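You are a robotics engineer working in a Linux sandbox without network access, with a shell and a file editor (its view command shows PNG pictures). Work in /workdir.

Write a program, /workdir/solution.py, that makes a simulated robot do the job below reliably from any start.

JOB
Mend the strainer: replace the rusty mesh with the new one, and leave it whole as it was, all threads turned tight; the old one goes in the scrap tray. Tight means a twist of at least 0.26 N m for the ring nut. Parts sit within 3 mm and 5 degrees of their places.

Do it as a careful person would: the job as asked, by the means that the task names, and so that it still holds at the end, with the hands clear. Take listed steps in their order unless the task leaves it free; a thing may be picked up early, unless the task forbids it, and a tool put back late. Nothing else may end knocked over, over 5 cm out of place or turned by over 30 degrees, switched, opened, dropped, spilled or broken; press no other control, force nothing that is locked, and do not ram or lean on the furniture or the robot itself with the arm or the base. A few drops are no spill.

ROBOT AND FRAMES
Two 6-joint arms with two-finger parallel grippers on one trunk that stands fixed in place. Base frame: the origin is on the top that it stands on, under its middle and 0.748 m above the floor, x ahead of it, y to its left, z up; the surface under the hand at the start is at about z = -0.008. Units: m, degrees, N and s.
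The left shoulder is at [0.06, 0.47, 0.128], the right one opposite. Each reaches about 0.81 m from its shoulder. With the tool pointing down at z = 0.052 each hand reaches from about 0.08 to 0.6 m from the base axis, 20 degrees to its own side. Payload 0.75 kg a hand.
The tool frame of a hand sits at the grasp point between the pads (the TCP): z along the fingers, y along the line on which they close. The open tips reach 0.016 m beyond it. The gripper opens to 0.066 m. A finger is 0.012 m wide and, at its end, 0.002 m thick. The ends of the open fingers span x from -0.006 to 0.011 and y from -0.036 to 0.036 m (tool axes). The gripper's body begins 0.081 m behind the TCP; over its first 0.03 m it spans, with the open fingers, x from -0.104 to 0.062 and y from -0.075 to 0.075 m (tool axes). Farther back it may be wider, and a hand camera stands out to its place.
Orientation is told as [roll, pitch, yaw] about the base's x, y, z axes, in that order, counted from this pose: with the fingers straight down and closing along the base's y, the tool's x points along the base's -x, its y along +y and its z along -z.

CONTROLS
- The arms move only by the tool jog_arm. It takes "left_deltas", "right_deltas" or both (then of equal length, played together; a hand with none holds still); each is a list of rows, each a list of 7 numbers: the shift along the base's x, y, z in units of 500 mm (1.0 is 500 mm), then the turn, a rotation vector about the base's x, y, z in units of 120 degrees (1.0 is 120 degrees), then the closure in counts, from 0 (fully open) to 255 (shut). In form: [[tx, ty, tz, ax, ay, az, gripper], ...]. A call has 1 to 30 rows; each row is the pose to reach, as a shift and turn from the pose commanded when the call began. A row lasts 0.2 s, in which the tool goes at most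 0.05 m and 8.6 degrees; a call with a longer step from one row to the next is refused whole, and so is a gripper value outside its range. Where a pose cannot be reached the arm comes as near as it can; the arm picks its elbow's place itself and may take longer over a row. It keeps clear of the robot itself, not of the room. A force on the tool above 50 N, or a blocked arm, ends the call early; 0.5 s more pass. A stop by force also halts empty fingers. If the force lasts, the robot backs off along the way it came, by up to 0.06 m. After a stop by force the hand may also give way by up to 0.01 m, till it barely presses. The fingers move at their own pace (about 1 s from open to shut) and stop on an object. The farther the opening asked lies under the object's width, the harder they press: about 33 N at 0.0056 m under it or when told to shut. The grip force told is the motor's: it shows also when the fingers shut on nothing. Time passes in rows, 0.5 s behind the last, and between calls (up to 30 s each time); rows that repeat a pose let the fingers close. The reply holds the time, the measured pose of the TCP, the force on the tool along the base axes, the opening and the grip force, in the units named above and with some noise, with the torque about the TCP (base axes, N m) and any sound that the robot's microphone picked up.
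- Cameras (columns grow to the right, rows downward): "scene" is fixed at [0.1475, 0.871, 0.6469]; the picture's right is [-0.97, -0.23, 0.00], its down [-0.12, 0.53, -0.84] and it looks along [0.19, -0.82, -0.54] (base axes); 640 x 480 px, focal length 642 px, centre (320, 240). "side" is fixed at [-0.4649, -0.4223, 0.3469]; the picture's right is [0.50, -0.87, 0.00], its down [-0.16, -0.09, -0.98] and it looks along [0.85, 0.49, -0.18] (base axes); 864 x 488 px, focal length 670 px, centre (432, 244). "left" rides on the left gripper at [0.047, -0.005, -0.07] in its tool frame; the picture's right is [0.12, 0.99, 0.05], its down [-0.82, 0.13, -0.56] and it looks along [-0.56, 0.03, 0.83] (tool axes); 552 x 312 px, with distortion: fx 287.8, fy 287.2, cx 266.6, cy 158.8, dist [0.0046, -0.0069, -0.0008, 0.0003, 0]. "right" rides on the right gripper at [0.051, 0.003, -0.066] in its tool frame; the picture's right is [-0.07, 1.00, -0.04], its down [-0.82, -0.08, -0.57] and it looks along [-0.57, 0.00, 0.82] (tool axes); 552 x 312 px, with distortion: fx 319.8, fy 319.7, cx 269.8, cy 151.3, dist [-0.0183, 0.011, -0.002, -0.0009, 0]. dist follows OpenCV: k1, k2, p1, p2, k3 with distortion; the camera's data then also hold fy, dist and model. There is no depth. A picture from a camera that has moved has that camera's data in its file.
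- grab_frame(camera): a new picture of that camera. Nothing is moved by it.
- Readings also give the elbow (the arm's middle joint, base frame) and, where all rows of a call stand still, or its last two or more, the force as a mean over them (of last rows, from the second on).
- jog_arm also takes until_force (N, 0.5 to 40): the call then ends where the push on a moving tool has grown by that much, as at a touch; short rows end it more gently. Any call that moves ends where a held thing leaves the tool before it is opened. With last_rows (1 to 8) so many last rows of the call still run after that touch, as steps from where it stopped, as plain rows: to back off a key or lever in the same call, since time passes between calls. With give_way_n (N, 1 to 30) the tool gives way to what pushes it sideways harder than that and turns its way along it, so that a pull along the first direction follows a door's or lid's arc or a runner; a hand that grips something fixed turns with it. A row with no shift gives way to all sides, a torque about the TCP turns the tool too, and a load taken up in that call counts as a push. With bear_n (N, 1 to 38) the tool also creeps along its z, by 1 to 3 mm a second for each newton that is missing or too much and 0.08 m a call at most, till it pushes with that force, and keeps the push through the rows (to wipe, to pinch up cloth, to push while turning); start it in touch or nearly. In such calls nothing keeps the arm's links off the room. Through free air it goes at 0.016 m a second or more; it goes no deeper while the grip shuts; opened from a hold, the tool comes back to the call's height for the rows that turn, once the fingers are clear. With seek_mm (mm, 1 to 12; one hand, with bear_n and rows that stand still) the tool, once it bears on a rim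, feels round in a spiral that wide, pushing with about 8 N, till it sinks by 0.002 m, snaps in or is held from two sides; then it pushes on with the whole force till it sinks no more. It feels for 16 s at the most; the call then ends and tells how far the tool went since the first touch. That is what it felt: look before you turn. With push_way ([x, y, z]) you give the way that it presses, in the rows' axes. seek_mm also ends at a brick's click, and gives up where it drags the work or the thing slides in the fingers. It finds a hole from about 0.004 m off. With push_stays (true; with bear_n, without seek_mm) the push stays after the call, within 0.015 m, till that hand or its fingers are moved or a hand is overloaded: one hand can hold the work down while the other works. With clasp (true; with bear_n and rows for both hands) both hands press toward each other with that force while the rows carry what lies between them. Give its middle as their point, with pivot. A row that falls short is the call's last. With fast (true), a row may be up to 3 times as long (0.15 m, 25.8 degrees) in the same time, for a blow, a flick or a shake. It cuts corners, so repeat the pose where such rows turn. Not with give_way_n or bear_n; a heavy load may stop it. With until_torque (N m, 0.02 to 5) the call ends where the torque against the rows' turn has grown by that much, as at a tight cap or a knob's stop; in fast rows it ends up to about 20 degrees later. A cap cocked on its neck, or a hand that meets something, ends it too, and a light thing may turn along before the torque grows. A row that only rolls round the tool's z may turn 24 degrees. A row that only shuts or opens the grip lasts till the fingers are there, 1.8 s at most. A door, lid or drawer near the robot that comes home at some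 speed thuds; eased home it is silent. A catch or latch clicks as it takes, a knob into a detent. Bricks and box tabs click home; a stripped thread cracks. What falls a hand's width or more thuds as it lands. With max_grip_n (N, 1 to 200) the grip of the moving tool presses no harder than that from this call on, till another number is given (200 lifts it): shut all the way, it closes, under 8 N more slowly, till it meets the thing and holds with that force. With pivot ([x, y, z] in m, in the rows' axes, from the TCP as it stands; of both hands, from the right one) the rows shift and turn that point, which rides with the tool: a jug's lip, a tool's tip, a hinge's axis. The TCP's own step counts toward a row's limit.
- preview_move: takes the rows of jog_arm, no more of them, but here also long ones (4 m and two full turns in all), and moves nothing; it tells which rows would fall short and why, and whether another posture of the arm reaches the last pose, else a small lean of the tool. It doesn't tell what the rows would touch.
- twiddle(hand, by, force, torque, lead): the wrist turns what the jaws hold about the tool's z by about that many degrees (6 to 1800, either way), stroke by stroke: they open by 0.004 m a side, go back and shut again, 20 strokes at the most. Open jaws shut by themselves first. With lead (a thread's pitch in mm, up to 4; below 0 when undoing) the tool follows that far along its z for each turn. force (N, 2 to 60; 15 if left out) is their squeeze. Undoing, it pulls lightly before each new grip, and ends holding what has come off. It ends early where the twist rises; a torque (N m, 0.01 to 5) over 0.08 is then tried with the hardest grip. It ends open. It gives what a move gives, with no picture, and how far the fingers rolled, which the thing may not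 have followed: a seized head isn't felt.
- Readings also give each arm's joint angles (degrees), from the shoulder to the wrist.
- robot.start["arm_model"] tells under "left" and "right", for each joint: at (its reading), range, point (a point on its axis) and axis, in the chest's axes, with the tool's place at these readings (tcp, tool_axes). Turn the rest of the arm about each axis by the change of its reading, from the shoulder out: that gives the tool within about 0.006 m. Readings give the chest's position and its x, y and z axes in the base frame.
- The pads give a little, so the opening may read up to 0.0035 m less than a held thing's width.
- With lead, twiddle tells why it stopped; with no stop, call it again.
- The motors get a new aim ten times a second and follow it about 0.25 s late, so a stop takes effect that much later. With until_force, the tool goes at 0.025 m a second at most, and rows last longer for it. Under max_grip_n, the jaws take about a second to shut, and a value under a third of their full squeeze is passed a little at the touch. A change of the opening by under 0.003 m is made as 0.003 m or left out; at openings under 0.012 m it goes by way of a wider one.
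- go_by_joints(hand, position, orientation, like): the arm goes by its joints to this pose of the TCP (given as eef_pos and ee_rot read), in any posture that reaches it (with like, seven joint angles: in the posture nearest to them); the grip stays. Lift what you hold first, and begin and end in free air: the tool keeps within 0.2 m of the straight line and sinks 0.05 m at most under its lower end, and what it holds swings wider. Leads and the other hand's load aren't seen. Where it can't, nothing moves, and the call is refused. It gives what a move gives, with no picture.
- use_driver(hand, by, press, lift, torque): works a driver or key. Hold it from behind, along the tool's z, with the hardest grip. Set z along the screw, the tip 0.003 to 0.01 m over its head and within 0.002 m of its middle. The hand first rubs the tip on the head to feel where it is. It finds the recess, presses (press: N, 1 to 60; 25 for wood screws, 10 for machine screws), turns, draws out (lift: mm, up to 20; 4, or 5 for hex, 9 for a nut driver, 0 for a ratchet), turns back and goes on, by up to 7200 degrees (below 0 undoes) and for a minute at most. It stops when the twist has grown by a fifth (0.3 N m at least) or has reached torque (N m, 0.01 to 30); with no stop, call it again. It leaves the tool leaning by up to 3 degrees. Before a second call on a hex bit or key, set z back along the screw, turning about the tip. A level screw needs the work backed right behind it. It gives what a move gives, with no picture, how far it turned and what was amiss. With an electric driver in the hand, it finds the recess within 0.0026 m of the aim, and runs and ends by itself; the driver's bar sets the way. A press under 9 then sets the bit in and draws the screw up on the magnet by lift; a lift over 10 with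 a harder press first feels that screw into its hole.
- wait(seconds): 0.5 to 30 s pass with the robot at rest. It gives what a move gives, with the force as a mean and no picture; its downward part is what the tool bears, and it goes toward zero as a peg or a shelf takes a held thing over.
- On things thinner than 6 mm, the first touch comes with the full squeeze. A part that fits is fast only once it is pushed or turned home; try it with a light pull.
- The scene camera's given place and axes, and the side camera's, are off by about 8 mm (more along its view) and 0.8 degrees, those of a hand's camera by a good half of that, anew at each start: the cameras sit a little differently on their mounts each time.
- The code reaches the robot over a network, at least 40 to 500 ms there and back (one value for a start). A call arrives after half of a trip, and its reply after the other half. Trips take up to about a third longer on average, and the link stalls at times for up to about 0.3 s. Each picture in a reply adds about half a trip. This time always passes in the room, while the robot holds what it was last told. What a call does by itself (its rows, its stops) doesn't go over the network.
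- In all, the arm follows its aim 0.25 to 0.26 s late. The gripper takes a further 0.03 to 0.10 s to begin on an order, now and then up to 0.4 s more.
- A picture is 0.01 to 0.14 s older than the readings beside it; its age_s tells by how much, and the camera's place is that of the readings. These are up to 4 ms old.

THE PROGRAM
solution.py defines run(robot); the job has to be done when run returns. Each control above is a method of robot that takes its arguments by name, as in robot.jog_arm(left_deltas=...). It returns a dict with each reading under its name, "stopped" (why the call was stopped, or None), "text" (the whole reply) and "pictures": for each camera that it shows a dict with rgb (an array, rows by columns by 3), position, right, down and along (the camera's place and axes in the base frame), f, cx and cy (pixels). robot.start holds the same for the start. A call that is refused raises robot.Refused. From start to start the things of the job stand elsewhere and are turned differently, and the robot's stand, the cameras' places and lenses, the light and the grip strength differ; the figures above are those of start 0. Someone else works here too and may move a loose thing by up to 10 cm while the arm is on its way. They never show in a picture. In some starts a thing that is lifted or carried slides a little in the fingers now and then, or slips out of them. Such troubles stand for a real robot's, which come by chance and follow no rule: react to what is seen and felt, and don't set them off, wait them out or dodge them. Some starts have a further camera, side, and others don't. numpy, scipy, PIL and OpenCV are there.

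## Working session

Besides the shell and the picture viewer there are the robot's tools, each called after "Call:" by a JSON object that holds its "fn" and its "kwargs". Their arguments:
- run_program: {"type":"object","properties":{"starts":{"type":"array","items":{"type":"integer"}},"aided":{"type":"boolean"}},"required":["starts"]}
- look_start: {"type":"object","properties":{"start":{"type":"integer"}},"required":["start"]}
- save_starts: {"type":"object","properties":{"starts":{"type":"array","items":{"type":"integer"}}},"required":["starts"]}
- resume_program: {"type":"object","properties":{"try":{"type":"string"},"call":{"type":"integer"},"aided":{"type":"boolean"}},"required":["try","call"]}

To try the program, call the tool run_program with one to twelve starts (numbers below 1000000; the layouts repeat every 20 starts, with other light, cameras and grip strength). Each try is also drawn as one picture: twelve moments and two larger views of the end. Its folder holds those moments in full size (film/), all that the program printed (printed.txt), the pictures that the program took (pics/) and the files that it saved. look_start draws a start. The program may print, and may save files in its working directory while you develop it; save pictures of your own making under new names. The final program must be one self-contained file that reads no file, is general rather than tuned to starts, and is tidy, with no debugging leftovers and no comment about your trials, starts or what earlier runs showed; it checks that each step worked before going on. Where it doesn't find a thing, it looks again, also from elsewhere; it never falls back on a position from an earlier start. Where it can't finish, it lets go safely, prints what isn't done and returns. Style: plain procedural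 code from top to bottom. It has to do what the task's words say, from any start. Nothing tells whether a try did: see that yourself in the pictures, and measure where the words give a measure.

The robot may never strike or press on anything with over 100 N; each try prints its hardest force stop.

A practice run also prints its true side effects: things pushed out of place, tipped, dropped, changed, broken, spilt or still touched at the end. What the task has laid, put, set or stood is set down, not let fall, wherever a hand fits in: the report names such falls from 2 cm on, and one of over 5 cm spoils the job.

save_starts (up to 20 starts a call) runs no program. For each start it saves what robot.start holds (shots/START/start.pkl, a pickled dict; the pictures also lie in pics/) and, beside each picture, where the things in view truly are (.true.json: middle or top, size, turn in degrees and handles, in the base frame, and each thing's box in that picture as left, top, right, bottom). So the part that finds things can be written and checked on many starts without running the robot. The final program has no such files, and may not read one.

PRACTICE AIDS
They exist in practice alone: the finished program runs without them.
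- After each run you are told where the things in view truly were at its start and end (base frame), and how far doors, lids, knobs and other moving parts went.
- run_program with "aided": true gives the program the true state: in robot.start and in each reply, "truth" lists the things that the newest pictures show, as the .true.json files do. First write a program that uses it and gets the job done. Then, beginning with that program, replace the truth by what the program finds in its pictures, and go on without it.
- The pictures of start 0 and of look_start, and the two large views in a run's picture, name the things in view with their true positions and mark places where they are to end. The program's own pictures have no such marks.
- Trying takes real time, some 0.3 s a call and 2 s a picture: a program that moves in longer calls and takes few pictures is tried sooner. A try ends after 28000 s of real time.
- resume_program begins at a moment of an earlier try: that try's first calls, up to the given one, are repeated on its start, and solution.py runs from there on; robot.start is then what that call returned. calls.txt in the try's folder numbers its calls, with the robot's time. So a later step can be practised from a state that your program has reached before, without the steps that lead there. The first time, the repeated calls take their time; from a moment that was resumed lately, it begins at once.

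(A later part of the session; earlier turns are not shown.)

```bash
cd /workdir && cat v3/d_room.py v3/e_find.py
```

```text
# ---------------------------------------------------------------- getting about

# The hand as boxes in the tool's axes: x from and to, half width beyond the half opening or in all, height over the TCP.
FINGER_BOXES = [(-12, 14, 12, -16), (-22, 20, 28, 5), (-30, 24, 38, 35)]
BODY_BOXES = [(25, 66, 25, 58), (-35, 35, 75, 81), (-104, 62, 40, 81), (-50, 50, 50, 150)]

# The robot's mast, which leans back, and its foot as upright cylinders (place, radius, top).
MAST = [(np.array([x, 0.0, 0.0]), 25, 1000) for x in (0, -30, -60)]
MAST_FOOT = (np.zeros(3), 52, 100)


def floor(hand):
    return S.head[hand][2] if hand in S.head else 0.0


def obstacles(hand, but=()):
    """What is known to stand about, as upright cylinders (place, radius, top)."""
    found = [MAST_FOOT]
    found += [(p, PARTS[name].radius, p[2] + PARTS[name].height) for name, p in S.loose.items() if name not in but]
    if S.tray is not None and "tray" not in but:
        found.append((S.tray, 70, S.tray[2] + 18))
    if S.head and "head" not in but:
        seer = hand if hand in S.head else next(iter(S.head))
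        head, pipe = S.head[seer], about_z(S.heading[seer])[:, 0]
        top = max(foot + z for name, foot in S.stack.items() for _, _, z in SHAPES[name]["solids"])
        found += [(head, 29, head[2] + top), *[(head + side * 48 * pipe, 20, head[2] + 42) for side in (-1, 1)]]
    return found


def clearance(p, R, gape, others):
    """The least gap between the hand and these obstacles."""
    boxes = [(x0, x1, half + gape / 2, z) for x0, x1, half, z in FINGER_BOXES] + BODY_BOXES
    points = np.vstack([np.mgrid[x0:x1:9j, -half:half:9j, -z:-z:1j].reshape(3, -1).T for x0, x1, half, z in boxes]) @ R.T + p
    return min(np.maximum(np.linalg.norm((points - spot)[:, :2], axis=1) - radius, points[:, 2] - top).min()
               for spot, radius, top in others + MAST)


def stance(hand, p, gape, tilt=0.0, but=()):
    """The tool axes that leave the hand most room at this place."""
    others = obstacles(hand, but)

    def merit(offset):
        yaw = outward(hand, p) + offset
        short = max(0, stretch(hand, p + 35 * UP, posture(yaw, tilt)) - WRIST_REACH + 10)
        return min(clearance(p, posture(yaw, tilt), gape, others), 25) - 5 * short - abs(offset) / 30

    return posture(outward(hand, p) + max(range(-105, 106, 15), key=merit), tilt)


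def tilt_for(hand, p):
    """The least tilt at which the hand reaches this place."""
    for tilt in range(0, 46, 2):
        if stretch(hand, p, as_read(hand, p, posture(outward(hand, p), tilt))) < WRIST_REACH - 12:
            return tilt
    raise Trouble("the %s hand does not reach that far" % hand)


def drawn_in(hand, p, R):
    """This place, or the nearest one toward the shoulder that the hand reaches."""
    way = about_z(outward(hand, p))[:, 0]
    while stretch(hand, p, as_read(hand, p, R)) > WRIST_REACH - 5:
        p = p - 3 * way
    return p


def held_pose(hand):
    p, R = place(hand), tool_axes(hand)
    return p + R @ S.held[hand].origin, R @ S.held[hand].axes


def hull(stack, origin, axes):
    """Points round the ends of a placed stack's solids."""
    rims = [rim(radius, foot + z, 16)[0] for name, foot in stack.items() for radius, *ends in SHAPES[name]["solids"] for z in ends]
    return np.vstack(rims) @ axes.T + origin


def safe_height(hand, a, b):
    """The height at which the hand and its load, even if that slides, pass over all that stands between two places."""
    hang, held = 16.0, S.held[hand]
    if held:
        hang = max(hang, place(hand)[2] - hull(held.stack, *held_pose(hand))[:, 2].min() + 0.2 * PARTS[held.name].height)
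    height, way = floor(hand) + PARTS["new mesh"].height + hang, (b - a)[:2]
    for spot, radius, top in obstacles(hand):
        gap = norm((spot - a)[:2] - way * np.clip((spot - a)[:2] @ way / max(way @ way, 1e-6), 0, 1)) - radius
        if gap < 135:
            height = max(height, top + hang if gap < 70 else top - 55)
    return height + 16


def travel(hand, p, R):
    """Go to a pose over the top of everything."""
    p0, R0 = place(hand), tool_axes(hand)
    swing = wrap(yaw_of(R) - outward(hand, p)) - wrap(yaw_of(R0) - outward(hand, p0)) + outward(hand, p) - outward(hand, p0)
    if norm((p - p0)[:2]) > 15 or abs(swing) > 20:
        height = safe_height(hand, p0, p)
        a, b = [drawn_in(hand, np.r_[q[:2], max(height, q[2])], Q) for q, Q in ((p0, R0), (p, R))]
        if a[2] > p0[2] + 4:
            glide(hand, a, R0, 15)
        if abs(swing) > 150:
            between = posture(yaw_of(R0) + swing / 2)
            glide(hand, drawn_in(hand, (a + b) / 2, between), between)
        glide(hand, b, R)
        if norm(b - p) < 1:
            return
    glide(hand, p, R, 15)


def withdraw(hand):
    """Move the hand out of the other's way."""
    p = shoulder(hand) * [1, 0.7, 0] + [150, 0, 240]
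    travel(hand, p, posture(outward(hand, p)))


def take_turn(hand):
    """Give this hand the work place to itself."""
    for other in S.at_work - {hand}:
        withdraw(other)
    S.at_work = {hand}


# ---------------------------------------------------------------- finding things

FAINT, DIM, SEEN, SURE = 0.13, 0.16, 0.2, 0.27


def lose(hand):
    """Note that the held part has left the fingers; over the head, it has sunk onto that."""
    held, S.held[hand] = S.held[hand], None
    S.last_seen[held.name] = np.r_[place(hand)[:2], floor(hand)]
    if norm((place(hand) - S.head[hand])[:2]) < 10:
        set_stage(PARTS[held.name].stage)


def refit(view, held):
    """How a held part sits now; it may have swung or slid in the fingers."""
    origin, axes = view.tcp + view.tool @ held.origin, view.tool @ held.axes
    slid = best(judge(view, held.stack, origin - z * axes[:, 2], axes) for z in np.arange(0, 0.4 * PARTS[held.name].height, 0.5)).origin
    narrow, wide = (1, 0.7, 1, 0.7, 1.5, 0.01), (4, 1, 5, 2, 9, 0.01)
    near, *far = [track(view, held.stack, guess, axes, spread, (view.tcp - guess) @ axes[:, 2])
                  for guess, spread in ((origin, narrow), (origin, wide), (slid, narrow), (slid, wide))]
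    return best(far) if best(far).score > near.score + 0.04 else near


def watch(hand):
    """Take a picture; if the hand holds a part, note how that now sits and leave it out of the view."""
    view, held = look(hand), S.held[hand]
    if held:
        if opening(hand) < 5:
            raise Trouble("the %s has left the fingers" % held.name)
        fit = refit(view, held)
        if norm(view.tool.T @ (fit.origin - view.tcp) - held.origin) > 4: print("SLID", held.name, view.tool.T @ (fit.origin - view.tcp) - held.origin)  # DBG
        held.origin, held.axes = view.tool.T @ (fit.origin - view.tcp), view.tool.T @ fit.axes
        shadow = np.zeros(view.hidden.shape, np.uint8)
        cv2.fillConvexPoly(shadow, cv2.convexHull(pixels_of(view, hull(held.stack, fit.origin, fit.axes)).astype(np.int32)), 1)
        view.hidden |= cv2.dilate(shadow, np.ones((9, 9))) > 0
    return view


def gaze(hand, spot, height, yaw=None):
    """Look at a spot from at least this far above it, past the fingers and what they hold."""
    yaw = outward(hand, spot) if yaw is None else yaw
    for _ in range(3):
        back, side = 0.4 * height - 20, 0.56 * (height + 68) if S.held[hand] else 0
        p = max((spot + about_z(yaw) @ [-back, way * side, height] for way in (-1, 1)),
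                key=lambda q: min(norm(q[:2]), 200) - stretch(hand, q) / 4)
        p[:2] *= max(1, 155 / norm(p[:2]))
        p = drawn_in(hand, p, posture(yaw))
        p[2] = max(p[2], safe_height(hand, p, p))
        height = p[2] - spot[2]
    travel(hand, drawn_in(hand, p, posture(yaw)), posture(yaw))
    return watch(hand)


def in_work_area(hand, spot):
    return -40 < spot[0] < (S.head[hand][0] + 190 if hand in S.head else 400) and abs(spot[1]) < 380


def search(hand, near, height, detect, what):
    """Look at a place, then from higher up all round it, until a picture shows the thing."""
    spots = spots_round(near, ((0, 1), (100, 5), (190, 8)), outward(hand, near) + 180)
    for spot, above in [(near, height)] + [(spot, 235 - near[2]) for spot in spots if in_work_area(hand, spot)]:
        found = detect(gaze(hand, spot, above))
        if found is not None:
            return found
    raise Trouble("the %s is nowhere to be seen" % what)


def close_fits(view, stack, places, spread, pivot, least=SEEN):
    """Close fits at the best of the scanned places, where the picture bears them out."""
    places = sorted(places, key=lambda entry: -entry[0])[:10]
    fits = [track(view, stack, origin, axes, spread, pivot) for _, origin, axes in places]
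    return [fit for fit in fits if fit.score > least]


def has_colour(view, name, origin, axes):
    """Whether enough of a placed part has the part's colour."""
    kind = PARTS[name]
    patch, share = (kind.patch, 0.38) if axes[2, 2] > 0.5 else ([(8, 0.3 * kind.height), (8, 0.7 * kind.height)], 0.7)
    pixels = pixels_of(view, np.vstack([rim(radius, z, 12)[0] for radius, z in patch]) @ axes.T + origin)
    return lookup(coloured(view, kind.colour), pixels).sum() > share * max(lookup(~view.hidden, pixels).sum(), 6)


def shows_bore(view, fit):
    """Whether a placed mesh is dark where the camera should see into it."""
    way = fit.axes[:, 2]
    ends = [end for end, out in ((fit.origin, -way), (fit.origin + PARTS["new mesh"].height * way, way))
            if (view.eye - end) @ out > 0.4 * norm(view.eye - end)]
    return all(lookup(coloured(view, "dark"), pixels_of(view, end)) for end in ends)


def detect_part(view, name, near, reach, least=DIM, yaws=range(0, 180, 10)):
    """A loose part near a place: standing or, if it is a mesh, lying at one of these yaws with at least this score."""
    kind, ground = PARTS[name], np.r_[near[:2], floor(view.hand)]

    def likely(origin, axes):
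        middle = origin + axes[:, 2] * kind.height / 2
        mirage = any(norm(middle - middle_of(name, fit)) < 20 and abs(axes[:, 2] @ fit.axes[:, 2]) > 0.95 for fit in S.mirages)
        beside_head = norm((middle - S.head[view.hand])[:2]) > 53 and in_work_area(view.hand, middle)
        return beside_head and not mirage and has_colour(view, name, origin, axes)

    def fits_near(poses, spread, score):
        places = [entry for pose in poses for entry in scan(view, kind.stack, *pose, reach) if entry[0] > FAINT and likely(*entry[1:])]
        return close_fits(view, kind.stack, places, spread, kind.height / 2, score)

    fits = fits_near([(ground, np.eye(3))], (2, 2, 3, 1, 1, 0.01), SEEN)
    if kind.shape == "mesh":
        poses = [(ground + about_z(yaw) @ [-27, 0, 8], about_z(yaw) @ turn([0, 90, 0])) for yaw in yaws]
        fits += [fit for fit in fits_near(poses, (4, 2, 2, 4, 1, 0.01), least) if fit.weakest > 0.04 and shows_bore(view, fit)]
    return clearest(fit for fit in fits if fit.seen > 0.7 and likely(fit.origin, fit.axes))


def middle_of(name, fit):
    return fit.origin + fit.axes[:, 2] * PARTS[name].height / 2


def stands(fit):
    return fit.axes[2, 2] > 0.5


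def lying_axes(middle, yaw):
    """Tool axes for a mesh that lies along this yaw; the hand leans away from the mast."""
    way = about_z(yaw)[:, 0]
    bank = -15 * np.sign(np.cross(way, middle)[2]) if norm(middle[:2]) < 150 else 0
    return turn(way * bank) @ posture(yaw, 35)


def lying_yaw(hand, name, fit):
    """From which end to come at a lying mesh: from the head's side, if there is room."""
    middle = middle_of(name, fit)

    def merit(yaw):
        way = about_z(yaw)[:, 0]
        room = min(clearance(middle - 17 * way + 10 * UP, lying_axes(middle, yaw), PARTS[name].gape, obstacles(hand, [name])), 0)
        return room - max(0, abs(wrap(yaw - outward(hand, middle))) - 120) - 10 * np.sign(way @ (S.head[hand] - middle))

    return max((bearing(fit.axes[:, 2]) + flip for flip in (0, 180)), key=merit)


def confirm(hand, name, fit):
    """Look at a find from close by; a lying mesh shows best by its dark bore."""
    middle = middle_of(name, fit)
    yaw, back = (outward(hand, middle), 0) if stands(fit) else (lying_yaw(hand, name, fit), 80)
    found = detect_part(gaze(hand, middle - back * about_z(yaw)[:, 0], 100, yaw), name, middle, 45, FAINT, yaw + np.arange(-20, 21, 4))
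    print("confirm", middle, fit.score, fit.weakest, stands(fit), found and (middle_of(name, found), found.score, found.weakest, stands(found)))  # DBG
    if not found:
        S.mirages.append(fit)
    return found


def find_part(hand, name):
    """Search for a loose part and make sure of it."""
    S.loose.pop(name, None)
    S.mirages = []

    def detect(view):
        ahead = spots_at(view, [270, 110], floor(hand))[0]
        fit = detect_part(view, name, S.last_seen.get(name, view.tcp), 45) or detect_part(view, name, ahead, view.eye[2], FAINT)
        close = view.tcp[2] - floor(hand) < PARTS[name].height + 100
        return fit if not fit or close and stands(fit) else confirm(hand, name, fit)

    known = name in S.last_seen
    near = S.last_seen[name] if known else S.head[hand] + [-55, -70, 0]
    fit = search(hand, near, PARTS[name].height + 70 if known else 235, detect, name)
    S.loose[name] = S.last_seen[name] = np.r_[middle_of(name, fit)[:2], floor(hand)]
    return fit


def follow(view, name, fit, reach):
    """Refresh the pose of a loose part, which has to be within this reach of where it was."""
    kind = PARTS[name]
    spread, least = ((2, 2, 0.5 if name == "plug" else 2.5, 0.5, 0.5, 0.01), SEEN) if stands(fit) else ((2.5, 2, 2, 3, 0.5, 0.01), DIM)
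    places = scan(view, kind.stack, fit.origin, fit.axes, 20) + [(1, fit.origin, fit.axes)]
    fits = close_fits(view, kind.stack, places, spread, kind.height / 2, least)
    found = max(fits, key=lambda other: other.score - norm(other.origin - fit.origin) / 300, default=None)
    if not found or norm((found.origin - fit.origin)[:2]) > reach:
        raise Trouble("the %s is not where it was" % name)
    return found


def note_head(view, fit):
    """Take over the head's place and, as the head stands upright, the lean of the hand."""
    hand, level = view.hand, turn_onto(fit.axes[:, 2], UP)
    swing = about_z(outward(hand, view.tcp))
    S.lean[hand] = swing.T @ level @ swing @ S.lean[hand]
    S.head[hand] = view.tcp + level @ (fit.origin - view.tcp)
    S.heading[hand] = bearing(fit.axes[:, 0])
    view.tool, view.axes, view.eye = level @ view.tool, level @ view.axes, view.tcp + level @ (view.eye - view.tcp)


def fit_head(view, spread):
    """The head about where it was; it may have slid and turned a little."""
    head, heading = S.head[view.hand], S.heading[view.hand]
    fit = track(view, S.stack, head, about_z(heading), spread, 60)
    if fit.score < SURE:
        rough = best(track(view, S.stack, head, about_z(heading + angle), (8, 8, *spread[2:5], 5), 60) for angle in range(-36, 37, 12))
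        fit = best([fit, track(view, S.stack, rough.origin, rough.axes, spread, 60)])
    return fit


def sight_head(view, spread=(2.5, 2.5, 1.5, 0.3, 0.3, 2.5)):
    """Refresh the head's place, unless the hand's load hides it."""
    seen = judge(view, S.stack, S.head[view.hand], about_z(S.heading[view.hand])).seen
    if seen > 0.11:
        fit = fit_head(view, spread)
        if fit.score > min(SEEN, seen):
            note_head(view, fit)
        elif seen > 0.25:
            raise Trouble("the strainer is not where it was")


def detect_head(view):
    """The strainer anywhere in a picture: by its knob, or else by its round parts."""
    hand = view.hand
    if S.stage == WHOLE:
        _, _, sizes, middles = cv2.connectedComponentsWithStats(coloured(view, "red").astype(np.uint8))
        spots = spots_at(view, middles, floor(hand) + 146)
        areas = sizes[:, 4] * (((spots - view.eye) @ view.axes[:, 2]) / view.picture["f"]) ** 2
        feet, pivot, spread = spots[(areas > 800) & (areas < 4000) & (sizes[:, 4] > 400)] - 146 * UP, 146, (8, 8, 8, 3, 3, 5)
    else:
        round_parts = {name: foot for name, foot in S.stack.items() if name != "head"}
        places = sorted(scan(view, round_parts, S.head[hand], np.eye(3), 160), key=lambda entry: -entry[0])
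        feet, pivot, spread = [origin for _, origin, _ in places[:3]], 60, (3, 3, 4, 1.5, 1.5, 5)
    fits = [track(view, S.stack, foot, about_z(heading), spread, pivot) for foot in feet[:4] for heading in range(-180, 0, 15)]
    fits = close_fits(view, S.stack, [(fit.score, fit.origin, fit.axes) for fit in fits], (3, 3, 3, 1, 1, 2), pivot)
    return best(fit for fit in fits if fit.seen > (0.3 if S.held[hand] else 0.6))


def find_head(hand, yaw=None):
    """Get a good look at the strainer, searching for it if need be."""
    def detect(view):
        fit = detect_head(view)
        if fit:
            note_head(view, fit)
        return fit

    for _ in range(3):
        if hand in S.head:
            view = gaze(hand, S.head[hand] + 60 * UP, 150 if S.stage == WHOLE else 115, yaw)
            fit = fit_head(view, (6, 6, 5, 1.3, 1.3, 5))
            if fit.score > SEEN + 0.03 and fit.seen > 0.25:
                note_head(view, fit)
                sight_head(view)
                return view
        near = S.head.get(hand, next(iter(S.head.values()), np.array([210.0, 30, 0])))
        search(hand, near + 60 * UP, 180, detect, "strainer")
    raise Trouble("the strainer cannot be made out")


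def square_up(hand):
    """Find how far the hand is truly rolled from its reading, by how the head shifts as the hand moves aside."""
    p, R, head = place(hand), tool_axes(hand), S.head[hand]
    aside = max((p + 75 * way * R[:, 1] for way in (-1, 1)), key=lambda q: norm(q[:2]))
    glide(hand, drawn_in(hand, aside, R), R)
    sight_head(watch(hand), (5, 5, 2, 0.1, 0.1, 2))
    step = place(hand) - p
    error = wrap(bearing(step) - bearing(step + head - S.head[hand]))
    print("skew", hand, error, step, S.head[hand] - head)  # DBG
    if abs(error) < 9:
        S.skew[hand] -= error
        S.heading[hand] += error
        S.head[hand] = p + about_z(error) @ (head - p)


def gauge(view, name):
    """How far above its seat and how aslant a part sits on the head; None if it is not there."""
    head, kind = S.head[view.hand], PARTS[name]
    shape = max(kind.stack, key=kind.stack.get)
    fit = track(view, {shape: 0}, head + SEATS[shape] * UP, np.eye(3), (0.3, 0.3, 3, 2.5, 2.5, 0.01), 8)
    fit.origin = fit.origin - kind.stack[shape] * fit.axes[:, 2]
    print("gauge", name, fit.score, has_colour(view, name, fit.origin, fit.axes), fit.origin[2] - head[2] - SEATS[kind.shape], norm(turn_of(turn_onto(fit.axes[:, 2], UP))))  # DBG
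    if fit.score < SEEN or not has_colour(view, name, fit.origin, fit.axes):
        return None
    return fit.origin[2] - head[2] - SEATS[kind.shape], norm(turn_of(turn_onto(fit.axes[:, 2], UP)))


CELL, CELLS = 5.0, 141


def cells_round(middle):
    """The cells of a level map round a place."""
    steps = (np.arange(CELLS) - CELLS // 2) * CELL
    return middle + np.stack([*np.meshgrid(steps, steps, indexing="ij"), np.zeros((CELLS, CELLS))], -1)


def detect_tray(view):
    """The middle of the tray's floor: a yellow patch of its size with the board round it."""
    cells = cells_round(np.r_[view.tcp[:2], floor(view.hand) + 12])
    pixels = pixels_of(view, cells)
    yellow, board, seen = [lookup(mask, pixels).astype(np.float32) for mask in (coloured(view, "yellow"), coloured(view, "board"), ~view.hidden)]
    radius = np.hypot(*np.mgrid[-19:20, -19:20]) * CELL
    disc, border = radius < 58, (radius > 76) & (radius < 95)
    score = cv2.filter2D(2 * yellow - seen, -1, disc / disc.sum())
    score *= cv2.filter2D(board - 0.3 * seen - yellow, -1, border / border.sum()) > 0
    index = np.unravel_index(score.argmax(), score.shape)
    return cells[index] - 8 * UP if score[index] > 0.55 else None


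def find_tray(hand):
    near = S.head[hand] + [80, -170, 0] if S.tray is None else S.tray
    S.tray = search(hand, near, 220, detect_tray, "scrap tray")


def free_spot(hand, name, fetcher):
    """A bare place on the board, well away from the head, where this hand can put a part for that one to fetch."""
    head = S.head[hand]
    cells, free = cells_round(head), np.zeros((CELLS, CELLS), bool)
    p = np.r_[head[:2], max(head[2] + 210, safe_height(hand, head, head))]
    travel(hand, drawn_in(hand, p, DOWN), posture(outward(hand, head)))
    for angle in (0, 50, 100, 150):
        roll(hand, -np.sign(outward(hand, head)) * angle - wrist(hand))
        view = watch(hand)
        free |= lookup(cv2.medianBlur(coloured(view, "board").astype(np.uint8), 5), pixels_of(view, cells)) > 0
    roll(hand, -outward(hand, head) - wrist(hand))
    room = cv2.distanceTransform(free.astype(np.uint8), cv2.DIST_L2, 5) * CELL
    for spot, radius, _ in obstacles(hand):
        room = np.minimum(room, np.linalg.norm((cells - spot)[..., :2], axis=2) - radius)
    away, *reaches = [np.linalg.norm((cells - spot)[..., :2], axis=2) for spot in (head, shoulder(hand), shoulder(fetcher))]
    usable = (away > 95 + PARTS[name].radius) & (np.minimum(*reaches) > 260) & (np.maximum(*reaches) < 540)
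    merit = np.where(usable, np.minimum(room, 70) - away / 15 - np.abs(cells - head)[..., 0] / 20, -np.inf)
    index = np.unravel_index(merit.argmax(), merit.shape)
    if room[index] < PARTS[name].radius + 12:
        raise Trouble("there is no room to put the %s down" % name)
    return cells[index]
```

```bash
cd /workdir && cat v3/f_handle.py
```

```text
# ---------------------------------------------------------------- handling parts

MEETING = np.array([200.0, 0.0, 265.0])


def upright(hand, spot, R):
    """The tool pose near these axes at which the held part stands on a spot; with none, the TCP is there."""
    held = S.held[hand]
    if not held:
        return spot, R
    R = turn_onto(R @ held.axes[:, 2], UP) @ R
    return spot - R @ held.origin, R


def seize(hand, name, origin, axes):
    """Shut the fingers on a part that has this pose."""
    kind = PARTS[name]
    p, R = place(hand), tool_axes(hand)
    if abs(grip(hand, 0) - kind.width) > 4:
        raise Trouble("the fingers missed the %s" % name)
    S.held[hand] = types.SimpleNamespace(name=name, stack=dict(kind.carried), origin=R.T @ (origin - p) * [1, 0, 1], axes=R.T @ axes)
    S.loose.pop(name, None)


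def release(hand):
    """Let the held part go and rise clear of it."""
    kind = PARTS[S.held[hand].name]
    ease(hand)
    p, R, top = place(hand), tool_axes(hand), hull(S.held[hand].stack, *held_pose(hand))[:, 2].max()
    S.held[hand] = None
    grip(hand, kind.gape)
    glide(hand, drawn_in(hand, np.r_[p[:2], top + 30], R), R, 10)


def close_in(hand, name, foot, R):
    """The last step before a grip: the plug's short handle is found by touching the disc under it."""
    if name == "plug":
        grip(hand, 20)
        if not feel(hand, foot + 18 * UP, R, 6):
            raise Trouble("the fingers did not meet the plug")


def take(hand, name, tilt=0.0):
    """Pick up a loose part."""
    kind = PARTS[name]
    fit = find_standing(hand, name)
    R = stance(hand, fit.origin + kind.hold * UP, kind.gape, tilt, but=[name])
    travel(hand, fit.origin + (kind.height + 35) * UP, R)
    for height, across in ((kind.height + 25, 2), (kind.height + 12, 1.2), (kind.hold, 0.8), (kind.hold, 1.2)):
        fit.axes = np.eye(3)
        fit = follow(watch(hand), name, fit, 30 if height > kind.height + 10 else 7)
        settle(hand, fit.origin + height * UP, R, across)
        if height > kind.height + 20:
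            grip(hand, kind.gape)
    close_in(hand, name, fit.origin, R)
    seize(hand, name, fit.origin, np.eye(3))
    watch(hand)
    glide(hand, place(hand) + 30 * UP, R, 10)
    watch(hand)


def take_lying(hand, name, fit):
    """Pick up a lying mesh by one end."""
    kind, middle, yaw = PARTS[name], middle_of(name, fit), lying_yaw(hand, name, fit)
    R = lying_axes(middle, yaw)
    travel(hand, middle - 30 * about_z(yaw)[:, 0] - 85 * R[:, 2], R)
    grip(hand, kind.gape)
    for distance in (45, 20, 6):
        fit = follow(watch(hand), name, fit, 8 + distance / 2)
        yaw += wrap(bearing(fit.axes[:, 2]) - yaw, 180)
        R, way = lying_axes(middle, yaw), about_z(yaw)[:, 0]
        p = middle_of(name, fit) - 17 * way + 11 * np.cross(way, R[:, 1]) - distance * R[:, 2]
        settle(hand, p, R, 1.5)
    fit = follow(watch(hand), name, fit, 8)
    if not feel(hand, p - 18 * UP, R, 5):
        raise Trouble("the fingers did not get down to the %s" % name)
    ease(hand)
    seize(hand, name, middle_of(name, fit) + way * kind.height / 2, turn_onto(UP, -way))
    glide(hand, place(hand) - 60 * R[:, 2], R, 10)
    watch(hand)


def ready_place(hand):
    return MEETING + [35, 175 * SIDE[hand], 0]


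def detect_offer(view, stack, origin, axes, reach):
    """The mesh that the other hand holds out, within this reach of a guess."""
    places = [entry for z in np.linspace(-0.5, 0.5, 5) * reach for entry in scan(view, stack, origin + z * axes[:, 2], axes, reach, axes[:, :2])]
    for spread in ((5, 5, 8, 4, 4, 0.01), (2, 2, 4, 2, 2, 0.01)):
        fits = close_fits(view, stack, places + [(1, origin, axes)], spread, 0)
        places = [(fit.score, fit.origin, fit.axes) for fit in fits]
    if not fits:
        raise Trouble("the %s hand does not see the mesh" % view.hand)
    return clearest(fits)


def reach_for_offer(hand, stack, origin, axes, facing):
    """Bring the open fingers round the free end of the mesh; they go on only where two looks agree."""
    fit, depths = detect_offer(watch(hand), stack, origin, axes, 55), [-50, -25, -8, 4, 13]
    for _ in range(10):
        R = turn_onto(facing[:, 2], fit.axes[:, 2]) @ facing
        settle(hand, fit.origin + R @ [15 if depths[0] < -30 else 0, 0, depths[0]], R, 1.5, 1.5)
        before, fit = fit, detect_offer(watch(hand), stack, fit.origin, fit.axes, 30 if depths[0] < -20 else 8)
        print("apart", depths[0], fit.score, tool_axes(hand).T @ (fit.origin - place(hand)))  # DBG
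        depths = depths[1:] if norm(fit.origin - before.origin) < 4 + abs(depths[0]) / 8 else depths
        if not depths:
            return fit
    raise Trouble("the %s hand does not get to the mesh" % hand)


def hand_over(giver, name):
    """One hand holds a mesh out sideways, by itself or by its plug; the other grips its free end and draws it away."""
    taker, held = OTHER[giver], S.held[giver]
    toward = np.array([0.0, SIDE[giver], 0.0])
    stack = {shape: foot - held.stack["mesh"] for shape, foot in held.stack.items()}
    offer = DOWN if "plug" in stack else posture(-90 * SIDE[giver], 35)
    offer, facing = turn_onto(offer @ held.axes[:, 2], toward) @ offer, turn_onto(-UP, toward) @ DOWN
    grip(taker, WIDE)
    for hand in (giver, taker):
        travel(hand, ready_place(hand), DOWN)
    S.at_work = set(HANDS)
    try:
        glide(giver, MEETING - offer @ (held.origin + held.stack["mesh"] * held.axes[:, 2]), offer)
        glide(taker, MEETING - 85 * toward + 30 * facing[:, 0], facing)
        watch(giver)
        origin, axes = held_pose(giver)
        fit = reach_for_offer(taker, stack, origin + held.stack["mesh"] * axes[:, 2], axes, facing)
        seize(taker, name, fit.origin + PARTS[name].height * fit.axes[:, 2], fit.axes @ DOWN)
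        if "plug" not in stack:
            S.held[giver] = None
            grip(giver, WIDE)
        glide(taker, place(taker) - 45 * fit.axes[:, 2], tool_axes(taker), 3)
        del held.stack["mesh"]
    finally:
        for hand in (taker, giver):
            glide(hand, ready_place(hand), DOWN)
    for hand in HANDS:
        watch(hand)


def find_standing(hand, name):
    """Find a loose part; a lying mesh is first passed to the other hand, which stands it up."""
    for _ in range(3):
        take_turn(hand)
        grip(hand, WIDE)
        fit, helper = find_part(hand, name), OTHER[hand]
        if stands(fit):
            return fit
        set_aside(helper, helper)
        take_turn(hand)
        take_lying(hand, name, fit)
        hand_over(hand, name)
        set_aside(helper, hand)
    raise Trouble("the %s does not stay upright" % name)


def set_aside(hand, fetcher):
    if S.held[hand]:
        take_turn(hand)
        put_down(hand, free_spot(hand, S.held[hand].name, fetcher))


def put_down(hand, spot):
    """Stand the held part on a spot."""
    name = S.held[hand].name
    kind = PARTS[name]
    R = stance(hand, spot + kind.hold * UP, kind.gape, but=["tray"] if name == "old mesh" else [])
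    spot = spot - min(S.held[hand].stack.values()) * UP
    travel(hand, *upright(hand, spot + 35 * UP, R))
    watch(hand)
    glide(hand, *upright(hand, spot + 12 * UP, R), 10)
    if not feel(hand, *upright(hand, spot - 20 * UP, R), 6):
        raise Trouble("the %s found no footing" % name)
    S.loose[name] = S.last_seen[name] = held_pose(hand)[0]
    release(hand)


def head_stance(hand, height):
    """Tool axes for work on the head, with its pipes to either side of the picture where the reach allows."""
    p = S.head[hand] + height * UP
    tilt = tilt_for(hand, p)
    offset = wrap(S.heading[hand] + 90 - outward(hand, p), 180)
    return posture(outward(hand, p) + (0 if tilt else offset), tilt)


def hover(hand, height, R, across=0.7):
    """Bring the held part's foot, or else the TCP, onto the head's axis at this height."""
    for _ in range(4):
        settle(hand, *upright(hand, S.head[hand] + height * UP, R), across)
        view = watch(hand)
        sight_head(view)
        miss = upright(hand, S.head[hand] + height * UP, R)[0] - place(hand)
        if norm(miss[:2]) < across + 0.2 and abs(miss[2]) < 2.5:
            break
    return view


def come_over(hand, height, R):
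    travel(hand, *upright(hand, S.head[hand] + height * UP, R))
    sight_head(watch(hand), (5, 5, 4, 1, 1, 4))
    hover(hand, height, R, 1.5)


def lift_off(hand, name):
    """Draw the uppermost part off the head."""
    kind = PARTS[name]
    foot = S.stack[kind.shape]
    grip(hand, WIDE)
    find_head(hand)
    R = head_stance(hand, foot + kind.hold + kind.draw)
    come_over(hand, foot + kind.height + 28, R)
    grip(hand, kind.gape)
    hover(hand, foot + kind.hold, R, 0.9)
    close_in(hand, name, S.head[hand] + foot * UP, R)
    seize(hand, name, S.head[hand] + foot * UP, np.eye(3))
    p = place(hand)
    glide(hand, p + 12 * UP, R, 3)
    for _ in range(6):
        if place(hand)[2] < p[2] + 8:
            nudge(hand, 3)
    view, rise = watch(hand), place(hand)[2] - p[2]
    fits = [track(view, {"head": 0}, S.head[hand] + z * UP, about_z(S.heading[hand]), (2, 2, 1.5, 1, 1, 3)) for z in (0, rise)]
    print("lift", name, rise, support(hand), *[x for fit in fits for x in (fit.score, fit.origin - S.head[hand])])  # DBG
    if rise < 8 or best(fits).origin[2] > S.head[hand][2] + 0.6 * rise:
        feel(hand, p - 3 * UP, R, 6)
        release(hand)
        raise Trouble("the %s does not come off" % name)
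    set_stage(kind.stage - 1)
    for _ in range(3):
        rest_of_way = S.head[hand][2] + foot + kind.draw - held_pose(hand)[0][2]
        if rest_of_way > 7:
            glide(hand, drawn_in(hand, np.r_[p[:2], place(hand)[2] + rest_of_way], R), R, 6)
            watch(hand)


def pass_gate(hand, before, behind, leeway, R):
    """Line the held part up at one height and lower it past another; where it catches, try a little to the side."""
    if held_pose(hand)[0][2] > S.head[hand][2] + before + 15:
        feel(hand, *upright(hand, S.head[hand] + (before + 4) * UP, R), 7, 5)
    for offset in spots_round(np.zeros(3), ((0, 1), (leeway, 5), (1.9 * leeway, 8))):
        hover(hand, before, R, 0.6)
        feel(hand, *upright(hand, S.head[hand] + offset + (behind - 1) * UP, R), 8)
        print("gate", S.held[hand].name, held_pose(hand)[0] - S.head[hand], behind)  # DBG
        if held_pose(hand)[0][2] < S.head[hand][2] + behind:
            return
    raise Trouble("the %s does not go in" % S.held[hand].name)


def seat(hand, name):
    """Lower the held part onto the head and push it home."""
    kind = PARTS[name]
    home = SEATS[kind.shape]
    find_head(hand, yaw_of(head_stance(hand, home + kind.hold + kind.draw)))
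    R = head_stance(hand, home + kind.hold + kind.draw)
    come_over(hand, home + kind.draw, R)
    for before, behind, leeway in kind.gates:
        pass_gate(hand, home + before, home + behind, leeway, R)
    feel(hand, *upright(hand, S.head[hand] + (home - 8) * UP, R), 8)
    feel(hand, place(hand) - 15 * UP, tool_axes(hand), kind.push)
    print("seat", name, held_pose(hand)[0] - S.head[hand])  # DBG
    set_stage(kind.stage)
    release(hand)
```

```bash
cd /workdir && cat v3/g_job.py; cat xp/inject.py
```

```text
# ---------------------------------------------------------------- the ring nut

PITCH, RING_WIDTH, BOWL_WIDTH, STROKE = 2.0, 55, 38.5, 150
RING_LOOSE, RING_NEAR, RING_DEEP = 53.0, 47.2, 46.5
MOUTH_RADIUS, MOUTH_HEIGHT = 15.9, 60
TIGHT, FIRM = 0.26, 0.42


def straddle(hand):
    """Lower the open hand over the knob; gives the height that it reads when its palm touches."""
    take_turn(hand)
    grip(hand, WIDE)
    find_head(hand)
    R = head_stance(hand, 180)
    come_over(hand, 180, R)
    hover(hand, 125, R, 1.5)
    hover(hand, 85, R, 0.9)
    if not feel(hand, S.head[hand] + 70 * UP, R, 5, 1.5):
        raise Trouble("the hand did not meet the knob")
    print("palm", place(hand) - S.head[hand])  # DBG
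    return place(hand)[2]


def swivel(hand, angle, height):
    """Roll the wrist of the open hand to this angle, at this height round the bowl; gives the tool's upright axes."""
    glide(hand, np.r_[place(hand)[:2], height], posture(yaw_of(tool_axes(hand))))
    roll(hand, angle - wrist(hand))
    sight_head(watch(hand), (3, 3, 1.5, 0.5, 0.5, 6))
    return posture(yaw_of(tool_axes(hand)))


def ring_and_bowl(hand):
    """In the tool's axes: where the ring nut lies, and how far off its middle the bowl's mouth shows through the clear wall."""
    view, stack = watch(hand), {"ring": S.stack["ring"] - MOUTH_HEIGHT}
    ring = track(view, stack, S.head[hand] + MOUTH_HEIGHT * UP, np.eye(3), (1.5, 1.5, 1, 0.1, 0.1, 0.01)).origin
    angles, steps = np.radians(np.arange(-66, 67, 2)), np.linspace(-2, 2, 81)
    ways = np.c_[np.cos(angles), np.sin(angles)]
    points = ring + (MOUTH_RADIUS + steps)[:, None] * (ways @ view.tool[:, :2].T * [1, 1, 0])[:, None]
    blue = view.picture["rgb"] @ np.float32([-0.35, 0, 1])
    fan = cv2.remap(blue, pixels_of(view, points).astype(np.float32), None, cv2.INTER_CUBIC, borderMode=cv2.BORDER_REPLICATE)
    edge, shift = steps[np.gradient(cv2.GaussianBlur(fan, (0, 0), sigmaX=6, sigmaY=1.5), axis=1).argmax(1)], np.zeros(2)
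    for loss in ("soft_l1", "cauchy"):
        shift = least_squares(lambda x: ways @ x - edge, shift, loss=loss, f_scale=0.15).x
    return (view.tool.T @ (ring - view.tcp))[:2], shift


def grip_ring(hand, start, height):
    """Take hold of the ring nut at this height, with the wrist rolled to this angle."""
    for _ in range(3):
        R = swivel(hand, start, height + 7)
        hover(hand, height + 2 - floor(hand), R, 0.9)
        for _ in range(4):
            settle(hand, np.r_[S.head[hand][:2], height], R, 1.1, 0.6)
            rest(hand)
            if -0.8 < place(hand)[2] - height < 0.6 and norm((place(hand) - S.head[hand])[:2]) < 1.5:
                break
        print("grip", place(hand) - np.r_[S.head[hand][:2], height], S.heading[hand] - S.first_heading)  # DBG
        if abs(grip(hand, RING_WIDTH - 7) - RING_WIDTH) < 3:
            return
        grip(hand, WIDE)
        height -= 0.7
    raise Trouble("the fingers miss the ring nut")


def centre_bowl(hand, palm):
    """Lightly pinch the loose bowl from two sides by turns until it shows in the nut's middle from both.
    The hand stands a little off the axis, so that rolling the wrist shifts the fingers finely."""
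    centred = False
    for side in range(8):
        R = swivel(hand, 90 * (side % 2), palm + 14)
        settle(hand, np.r_[(S.head[hand] - 3 * R[:, 0])[:2], palm + 11], R, 0.6, 1)
        rest(hand)
        rec = []  # DBG
        for pinches in range(12):
            ring, bowl = ring_and_bowl(hand)
            rec.append('%.2f,%.2f(%.1f)' % (*bowl, ring[1]))  # DBG
            if centred and abs(bowl[1]) < 0.13:
                print("  pinch", *rec)  # DBG
                return
            centred = abs(bowl[1]) < 0.11
            if centred:
                break
            roll(hand, bearing([8, bowl[1] if pinches else -ring[1]]))
            grip(hand, BOWL_WIDTH)
            grip(hand, BOWL_WIDTH + 8)
        grip(hand, WIDE)
        print("  pinch", *rec)  # DBG


def bear(hand, force):
    """Press on the strainer with this force, which keeps it from turning on the board."""
    for _ in range(8):
        if abs(force - support(hand)) > 3:
            roll(hand, 0, press=np.clip(force - support(hand), -12, 12))


def turn_ring(hand, angle, step, force):
    """One part of a stroke, in which the hand follows the thread and keeps its push; gives how far it turned."""
    rise, before = min(angle / 360 * PITCH, RING_LOOSE - S.stack["ring"]), wrist(hand)
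    roll(hand, angle, step, rise, 0.6 * (force - support(hand)))
    if opening(hand) < RING_WIDTH - 4:
        raise Trouble("the fingers slipped off the ring nut")
    turned = wrist(hand) - before
    S.stack["ring"] = np.clip(S.stack["ring"] + turned / 360 * PITCH, RING_DEEP, RING_LOOSE)
    return turned


def leave_ring(hand):
    rest(hand)
    grip(hand, WIDE)


def crack_loose(hand):
    """Start the held ring nut turning back, slowly and pressing hard."""
    bear(hand, 25)
    for _ in range(4):
        turn_ring(hand, 6, 2, 25)
    if twist(hand) < -0.3:
        raise Trouble("the ring nut sticks")


def unscrew():
    hand = S.worker
    palm, undone = straddle(hand), 0
    for _ in range(12):
        grip_ring(hand, -STROKE, palm + 3)
        if not undone:
            crack_loose(hand)
        bear(hand, 8)
        while wrist(hand) < STROKE - 5 and not fell_short():
            undone += turn_ring(hand, min(60, STROKE - wrist(hand)), 15, 8)
        leave_ring(hand)
        if undone > 1380:
            return
    raise Trouble("the ring nut does not come undone")


def slack():
    """How far the ring nut may still be turned quickly."""
    return (S.stack["ring"] - RING_NEAR) / PITCH * 360


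def run_down(hand, palm):
    """Turn the ring nut down in long strokes to just short of its seat."""
    for _ in range(10):
        if slack() < 10:
            return
        grip_ring(hand, STROKE, palm + 3.5 + slack() / 300)
        bear(hand, 8)
        while slack() > 5 and wrist(hand) > 5 - STROKE and place(hand)[2] > palm + 1 and twist(hand) < TIGHT and not fell_short():
            turn_ring(hand, -min(45, wrist(hand) + STROKE, slack()), 15, 8)
        if twist(hand) > TIGHT:
            S.stack["ring"] = RING_NEAR
        leave_ring(hand)


def head_turn(hand):
    """How far the head has been turned clockwise on the board."""
    return wrap(S.first_heading - S.heading[hand], 180)


def tighten(hand, palm):
    """Turn on in small steps until the twist is well above the one asked for; that margin shrinks while pads or head slip.
    The palm is kept off the knob, so that all the twist goes into the ring nut. Gives the nut's height where it last ran free."""
    idle, wanted, free = [0.05], FIRM, S.stack["ring"]
    for _ in range(8):
        grip_ring(hand, 30, palm + 3.4)
        if head_turn(hand) > 20:
            raise Trouble("the head turns along with the ring nut")
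        bear(hand, 9)
        efforts = 0
        while wrist(hand) > -STROKE and place(hand)[2] > palm + 1 and efforts < 9 and not fell_short():
            turn_ring(hand, -1.8, 2, 10 + 1.5 * efforts)
            if twist(hand) < np.median(idle) + 0.1:
                idle.append(twist(hand))
                free = S.stack["ring"]
            elif twist(hand) > np.median(idle) + 0.18:
                efforts += 1
                nudge(hand, rows=3)
                print("tight", twist(hand), np.median(idle), wanted, place(hand)[2] - palm, support(hand), (RING_LOOSE - free) * 180)  # DBG
                if twist(hand) > np.median(idle) + wanted and place(hand)[2] > palm + 1:
                    return free
                wanted = max(wanted - 0.012, TIGHT + 0.05)
        leave_ring(hand)
    raise Trouble("the ring nut does not get tight")


def screw():
    """The ring nut seats at its proper height only on a centred bowl; where it runs deeper, it is backed off for another go."""
    hand = S.worker
    palm = straddle(hand)
    run_down(hand, palm)
    for goes_left in reversed(range(5)):
        centre_bowl(hand, palm)
        if tighten(hand, palm) > RING_DEEP + 0.15 or not goes_left or head_turn(hand) > 10:
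            break
        S.stack["ring"] = RING_DEEP
        crack_loose(hand)
        turn_ring(hand, -slack(), 15, 8)
        leave_ring(hand)
    leave_ring(hand)


# ---------------------------------------------------------------- the job

def begin(robot):
    S.robot, S.reply = robot, robot.start
    S.arm = {hand: arm_model(robot.start, hand) for hand in HANDS}
    S.lean = {hand: np.eye(3) for hand in HANDS}
    S.skew, S.closure, S.held = dict.fromkeys(HANDS, 0.0), dict.fromkeys(HANDS, 0), dict.fromkeys(HANDS)
    S.aim = {hand: forward(hand, read_joints(hand) + 0.67 * SAG)[:2] for hand in HANDS}
    S.strain = {hand: np.zeros(6) for hand in HANDS}
    S.white = {hand: white_of(robot.start["pictures"][hand]) for hand in HANDS}
    S.mount, S.told_mount, S.head, S.heading, S.loose, S.last_seen = {}, {}, {}, {}, {}, {}
    S.tray, S.mirages, S.at_work, S.troubled = None, [], set(HANDS), False
    set_stage(WHOLE)
    for hand in HANDS:
        calibrate(hand, robot.start["pictures"][hand])


def survey():
    for hand in HANDS:
        take_turn(hand)
        find_head(hand)
        square_up(hand)
    S.worker = min(HANDS, key=lambda hand: stretch(hand, S.head[hand]))
    S.first_heading = S.heading[S.worker]
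    find_tray("right")
    find_standing("right", "new mesh")


def open_up():
    """Undo the ring nut and set the bowl aside, with the nut and the knob on it."""
    hand = S.worker
    if S.stage == WHOLE:
        unscrew()
        spot = free_spot(hand, "bowl", hand)
        lift_off(hand, "bowl")
        put_down(hand, spot)
    set_aside(hand, hand)


def draw_plug():
    """Draw the plug off and see whether the old mesh has come along with it."""
    take_turn("left")
    if S.stage == PLUGGED:
        lift_off("left", "plug")
    if S.held["left"]:
        stack = S.held["left"].stack
        stack["mesh"] = SEATS["mesh"] - SEATS["plug"]
        travel("left", ready_place("left"), DOWN)
        mesh = {"mesh": stack.pop("mesh")}
        view = watch("left")
        fit = track(view, mesh, *held_pose("left"), (1, 1, 2, 3, 3, 0.01))
        print("hangs", fit.score, fit.seen)  # DBG
        if fit.score > SEEN:
            stack.update(mesh)
            set_stage(BARE)


def free_old_mesh():
    if S.stage == MESHED:
        take_turn("right")
        lift_off("right", "old mesh")
    elif S.held["left"] and "mesh" in S.held["left"].stack:
        hand_over("left", "old mesh")


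def scrap():
    take_turn("right")
    for _ in range(3):
        find_tray("right")
        if S.held["right"]:
            put_down("right", S.tray)
        elif norm((middle_of("old mesh", find_part("right", "old mesh")) - S.tray)[:2]) < 45:
            return
        else:
            take("right", "old mesh")
    raise Trouble("the old mesh has not been seen in the tray")


def fit_part(hand, name):
    """Put a part on the head and see that it sits there; if it sits badly, it is taken off again."""
    kind = PARTS[name]
    take_turn(hand)
    if S.stage < kind.stage:
        if not S.held[hand] or S.held[hand].name != name:
            set_aside(hand, hand)
            take(hand, name, tilt_for(hand, S.head[hand] + (SEATS[kind.shape] + kind.hold + kind.draw) * UP))
        seat(hand, name)
    if name == "bowl":
        S.stack["ring"] = RING_LOOSE
    view = watch(hand)
    sight_head(view)
    sitting = gauge(view, name) or gauge(find_head(hand), name)
    if not sitting:
        set_stage(kind.stage - 1)
        S.last_seen[name] = S.head[hand]
        raise Trouble("the %s is not on the head" % name)
    if sitting[0] > (3.5 if name == "bowl" else 8) or sitting[1] > 9:
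        lift_off(hand, name)
        raise Trouble("the %s sat badly" % name)


def press_plug():
    """Press on the plug's disc with both finger tips until plug and mesh are home."""
    hand = "left"
    R = head_stance(hand, 150)
    for force in (26, 33, 40):
        come_over(hand, 140, R)
        hover(hand, SEATS["plug"] + PARTS["plug"].hold, R, 0.9)
        close_in(hand, "plug", S.head[hand] + SEATS["plug"] * UP, R)
        feel(hand, place(hand) - 15 * UP, tool_axes(hand), force)
        ease(hand)
        grip(hand, PARTS["plug"].gape)
        rise, slant = gauge(hover(hand, 145, R, 2), "plug") or (np.inf, np.inf)
        if rise < 1.5 and slant < 3.2:
            return
    if rise > 3 or slant > 5:
        raise Trouble("the plug does not go home")


def fit_bowl():
    fit_part(S.worker, "bowl")


def clear_hands():
    for hand in HANDS:
        set_aside(hand, hand)
    take_turn(None)


def recover():
    """After trouble: see what is still held, open the empty hands and rise clear of everything."""
    S.reply = S.robot.wait(seconds=1.5)
    for hand in HANDS:
        if S.held[hand] and opening(hand) < 5:
            lose(hand)
        if hand in S.at_work:
            ease(hand)
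            if not S.held[hand]:
                grip(hand, WIDE)
            p, R = place(hand), tool_axes(hand)
            glide(hand, drawn_in(hand, np.r_[p[:2], max(p[2], safe_height(hand, p, p))], R), R, 10)


def attempt(step, *arguments):
    """Do a step, several times over if need be; tells whether it worked."""
    for _ in range(5):
        try:
            if S.troubled:
                recover()
            S.troubled = False
            step(*arguments)
            return True
        except (Trouble, S.robot.Refused) as trouble:
            print("Trouble: %s." % trouble)
            S.troubled = True
    return False


def run(robot):
    begin(robot)
    steps = [
        ("find the parts", survey),
        ("open the strainer", open_up),
        ("draw the plug", draw_plug),
        ("take the old mesh out", free_old_mesh),
        ("put the old mesh in the tray", scrap),
        ("fit the new mesh", fit_part, "right", "new mesh"),
        ("fit the plug", fit_part, "left", "plug"),
        ("press the plug home", press_plug),
        ("fit the bowl", fit_bowl),
        ("tighten the ring nut", screw),
    ]
    stuck = False
    for text, step, *arguments in steps:
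        if stuck or not attempt(step, *arguments):
            print("Not done: %s." % text)
            stuck = stuck or step is not scrap
    if not attempt(clear_hands):
        print("Not done: take the hands clear.")

PLAN = {}
_begin2 = begin
def begin(robot):
    global RNG
    _begin2(robot)
    seed = int(abs(np.array(robot.start['left_joint angles'] + robot.start['right_joint angles']) @ np.arange(14) * 100)) % 100003
    RNG = np.random.default_rng(seed)
    PLAN.update(heads=set(RNG.choice(9, 3, replace=False).tolist()), n=0, take={'new mesh': RNG.random() < 0.6, 'bowl': RNG.random() < 0.6}, tray=RNG.random() < 0.4,
                drop={RNG.choice(['new mesh', 'new mesh', 'old mesh', 'none'])})
    print('Trouble plan', PLAN)
def _shift(p, hand, but):
    for _ in range(200):
        d = about_z(RNG.uniform(0, 360))[:, 0] * RNG.uniform(15, 100)
        if (p + d)[0] > 110 and (p + d)[0] < S.head[hand][0] + 110 and all(norm((p + d - q)[:2]) > r + 50 for q, r, _ in obstacles(hand, but)): return d
    return np.zeros(3)
_come_over = come_over
def come_over(hand, height, R):
    if PLAN['n'] in PLAN['heads']:
        d = _shift(S.head[hand], hand, ['head']); print('Trouble INJ head', d, _who())
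        for h in HANDS: S.head[h] = S.head[h] + d
    PLAN['n'] += 1
    _come_over(hand, height, R)
_find_standing = find_standing
def find_standing(hand, name):
    fit = _find_standing(hand, name)
    if 'survey' not in _who() and PLAN['take'].pop(name, False):
        d = _shift(fit.origin, hand, [name]); print('Trouble INJ', name, d)
        fit.origin = fit.origin + d; S.loose[name] = S.last_seen[name] = S.loose[name] + d
    return fit
_put_down = put_down
def put_down(hand, spot):
    if S.held[hand].name == 'old mesh' and PLAN.pop('tray', False):
        d = _shift(S.tray, hand, ['tray']); print('Trouble INJ tray', d)
        spot = S.tray = S.tray + d
    _put_down(hand, spot)
_travel = travel
def travel(hand, p, R):
    h = S.held[hand]
    if h and h.name in PLAN['drop'] and ('seat' in _who() or 'scrap/put_down' in _who()):
        PLAN['drop'].clear()
        if h.name == 'old mesh': _travel(hand, p + _shift(S.tray, hand, ['tray']) + 30 * UP, R)
        print('Trouble INJ drop', h.name, place(hand)); grip(hand, 40); grip(hand, 0)
        raise Trouble('injected loss')
    _travel(hand, p, R)
```

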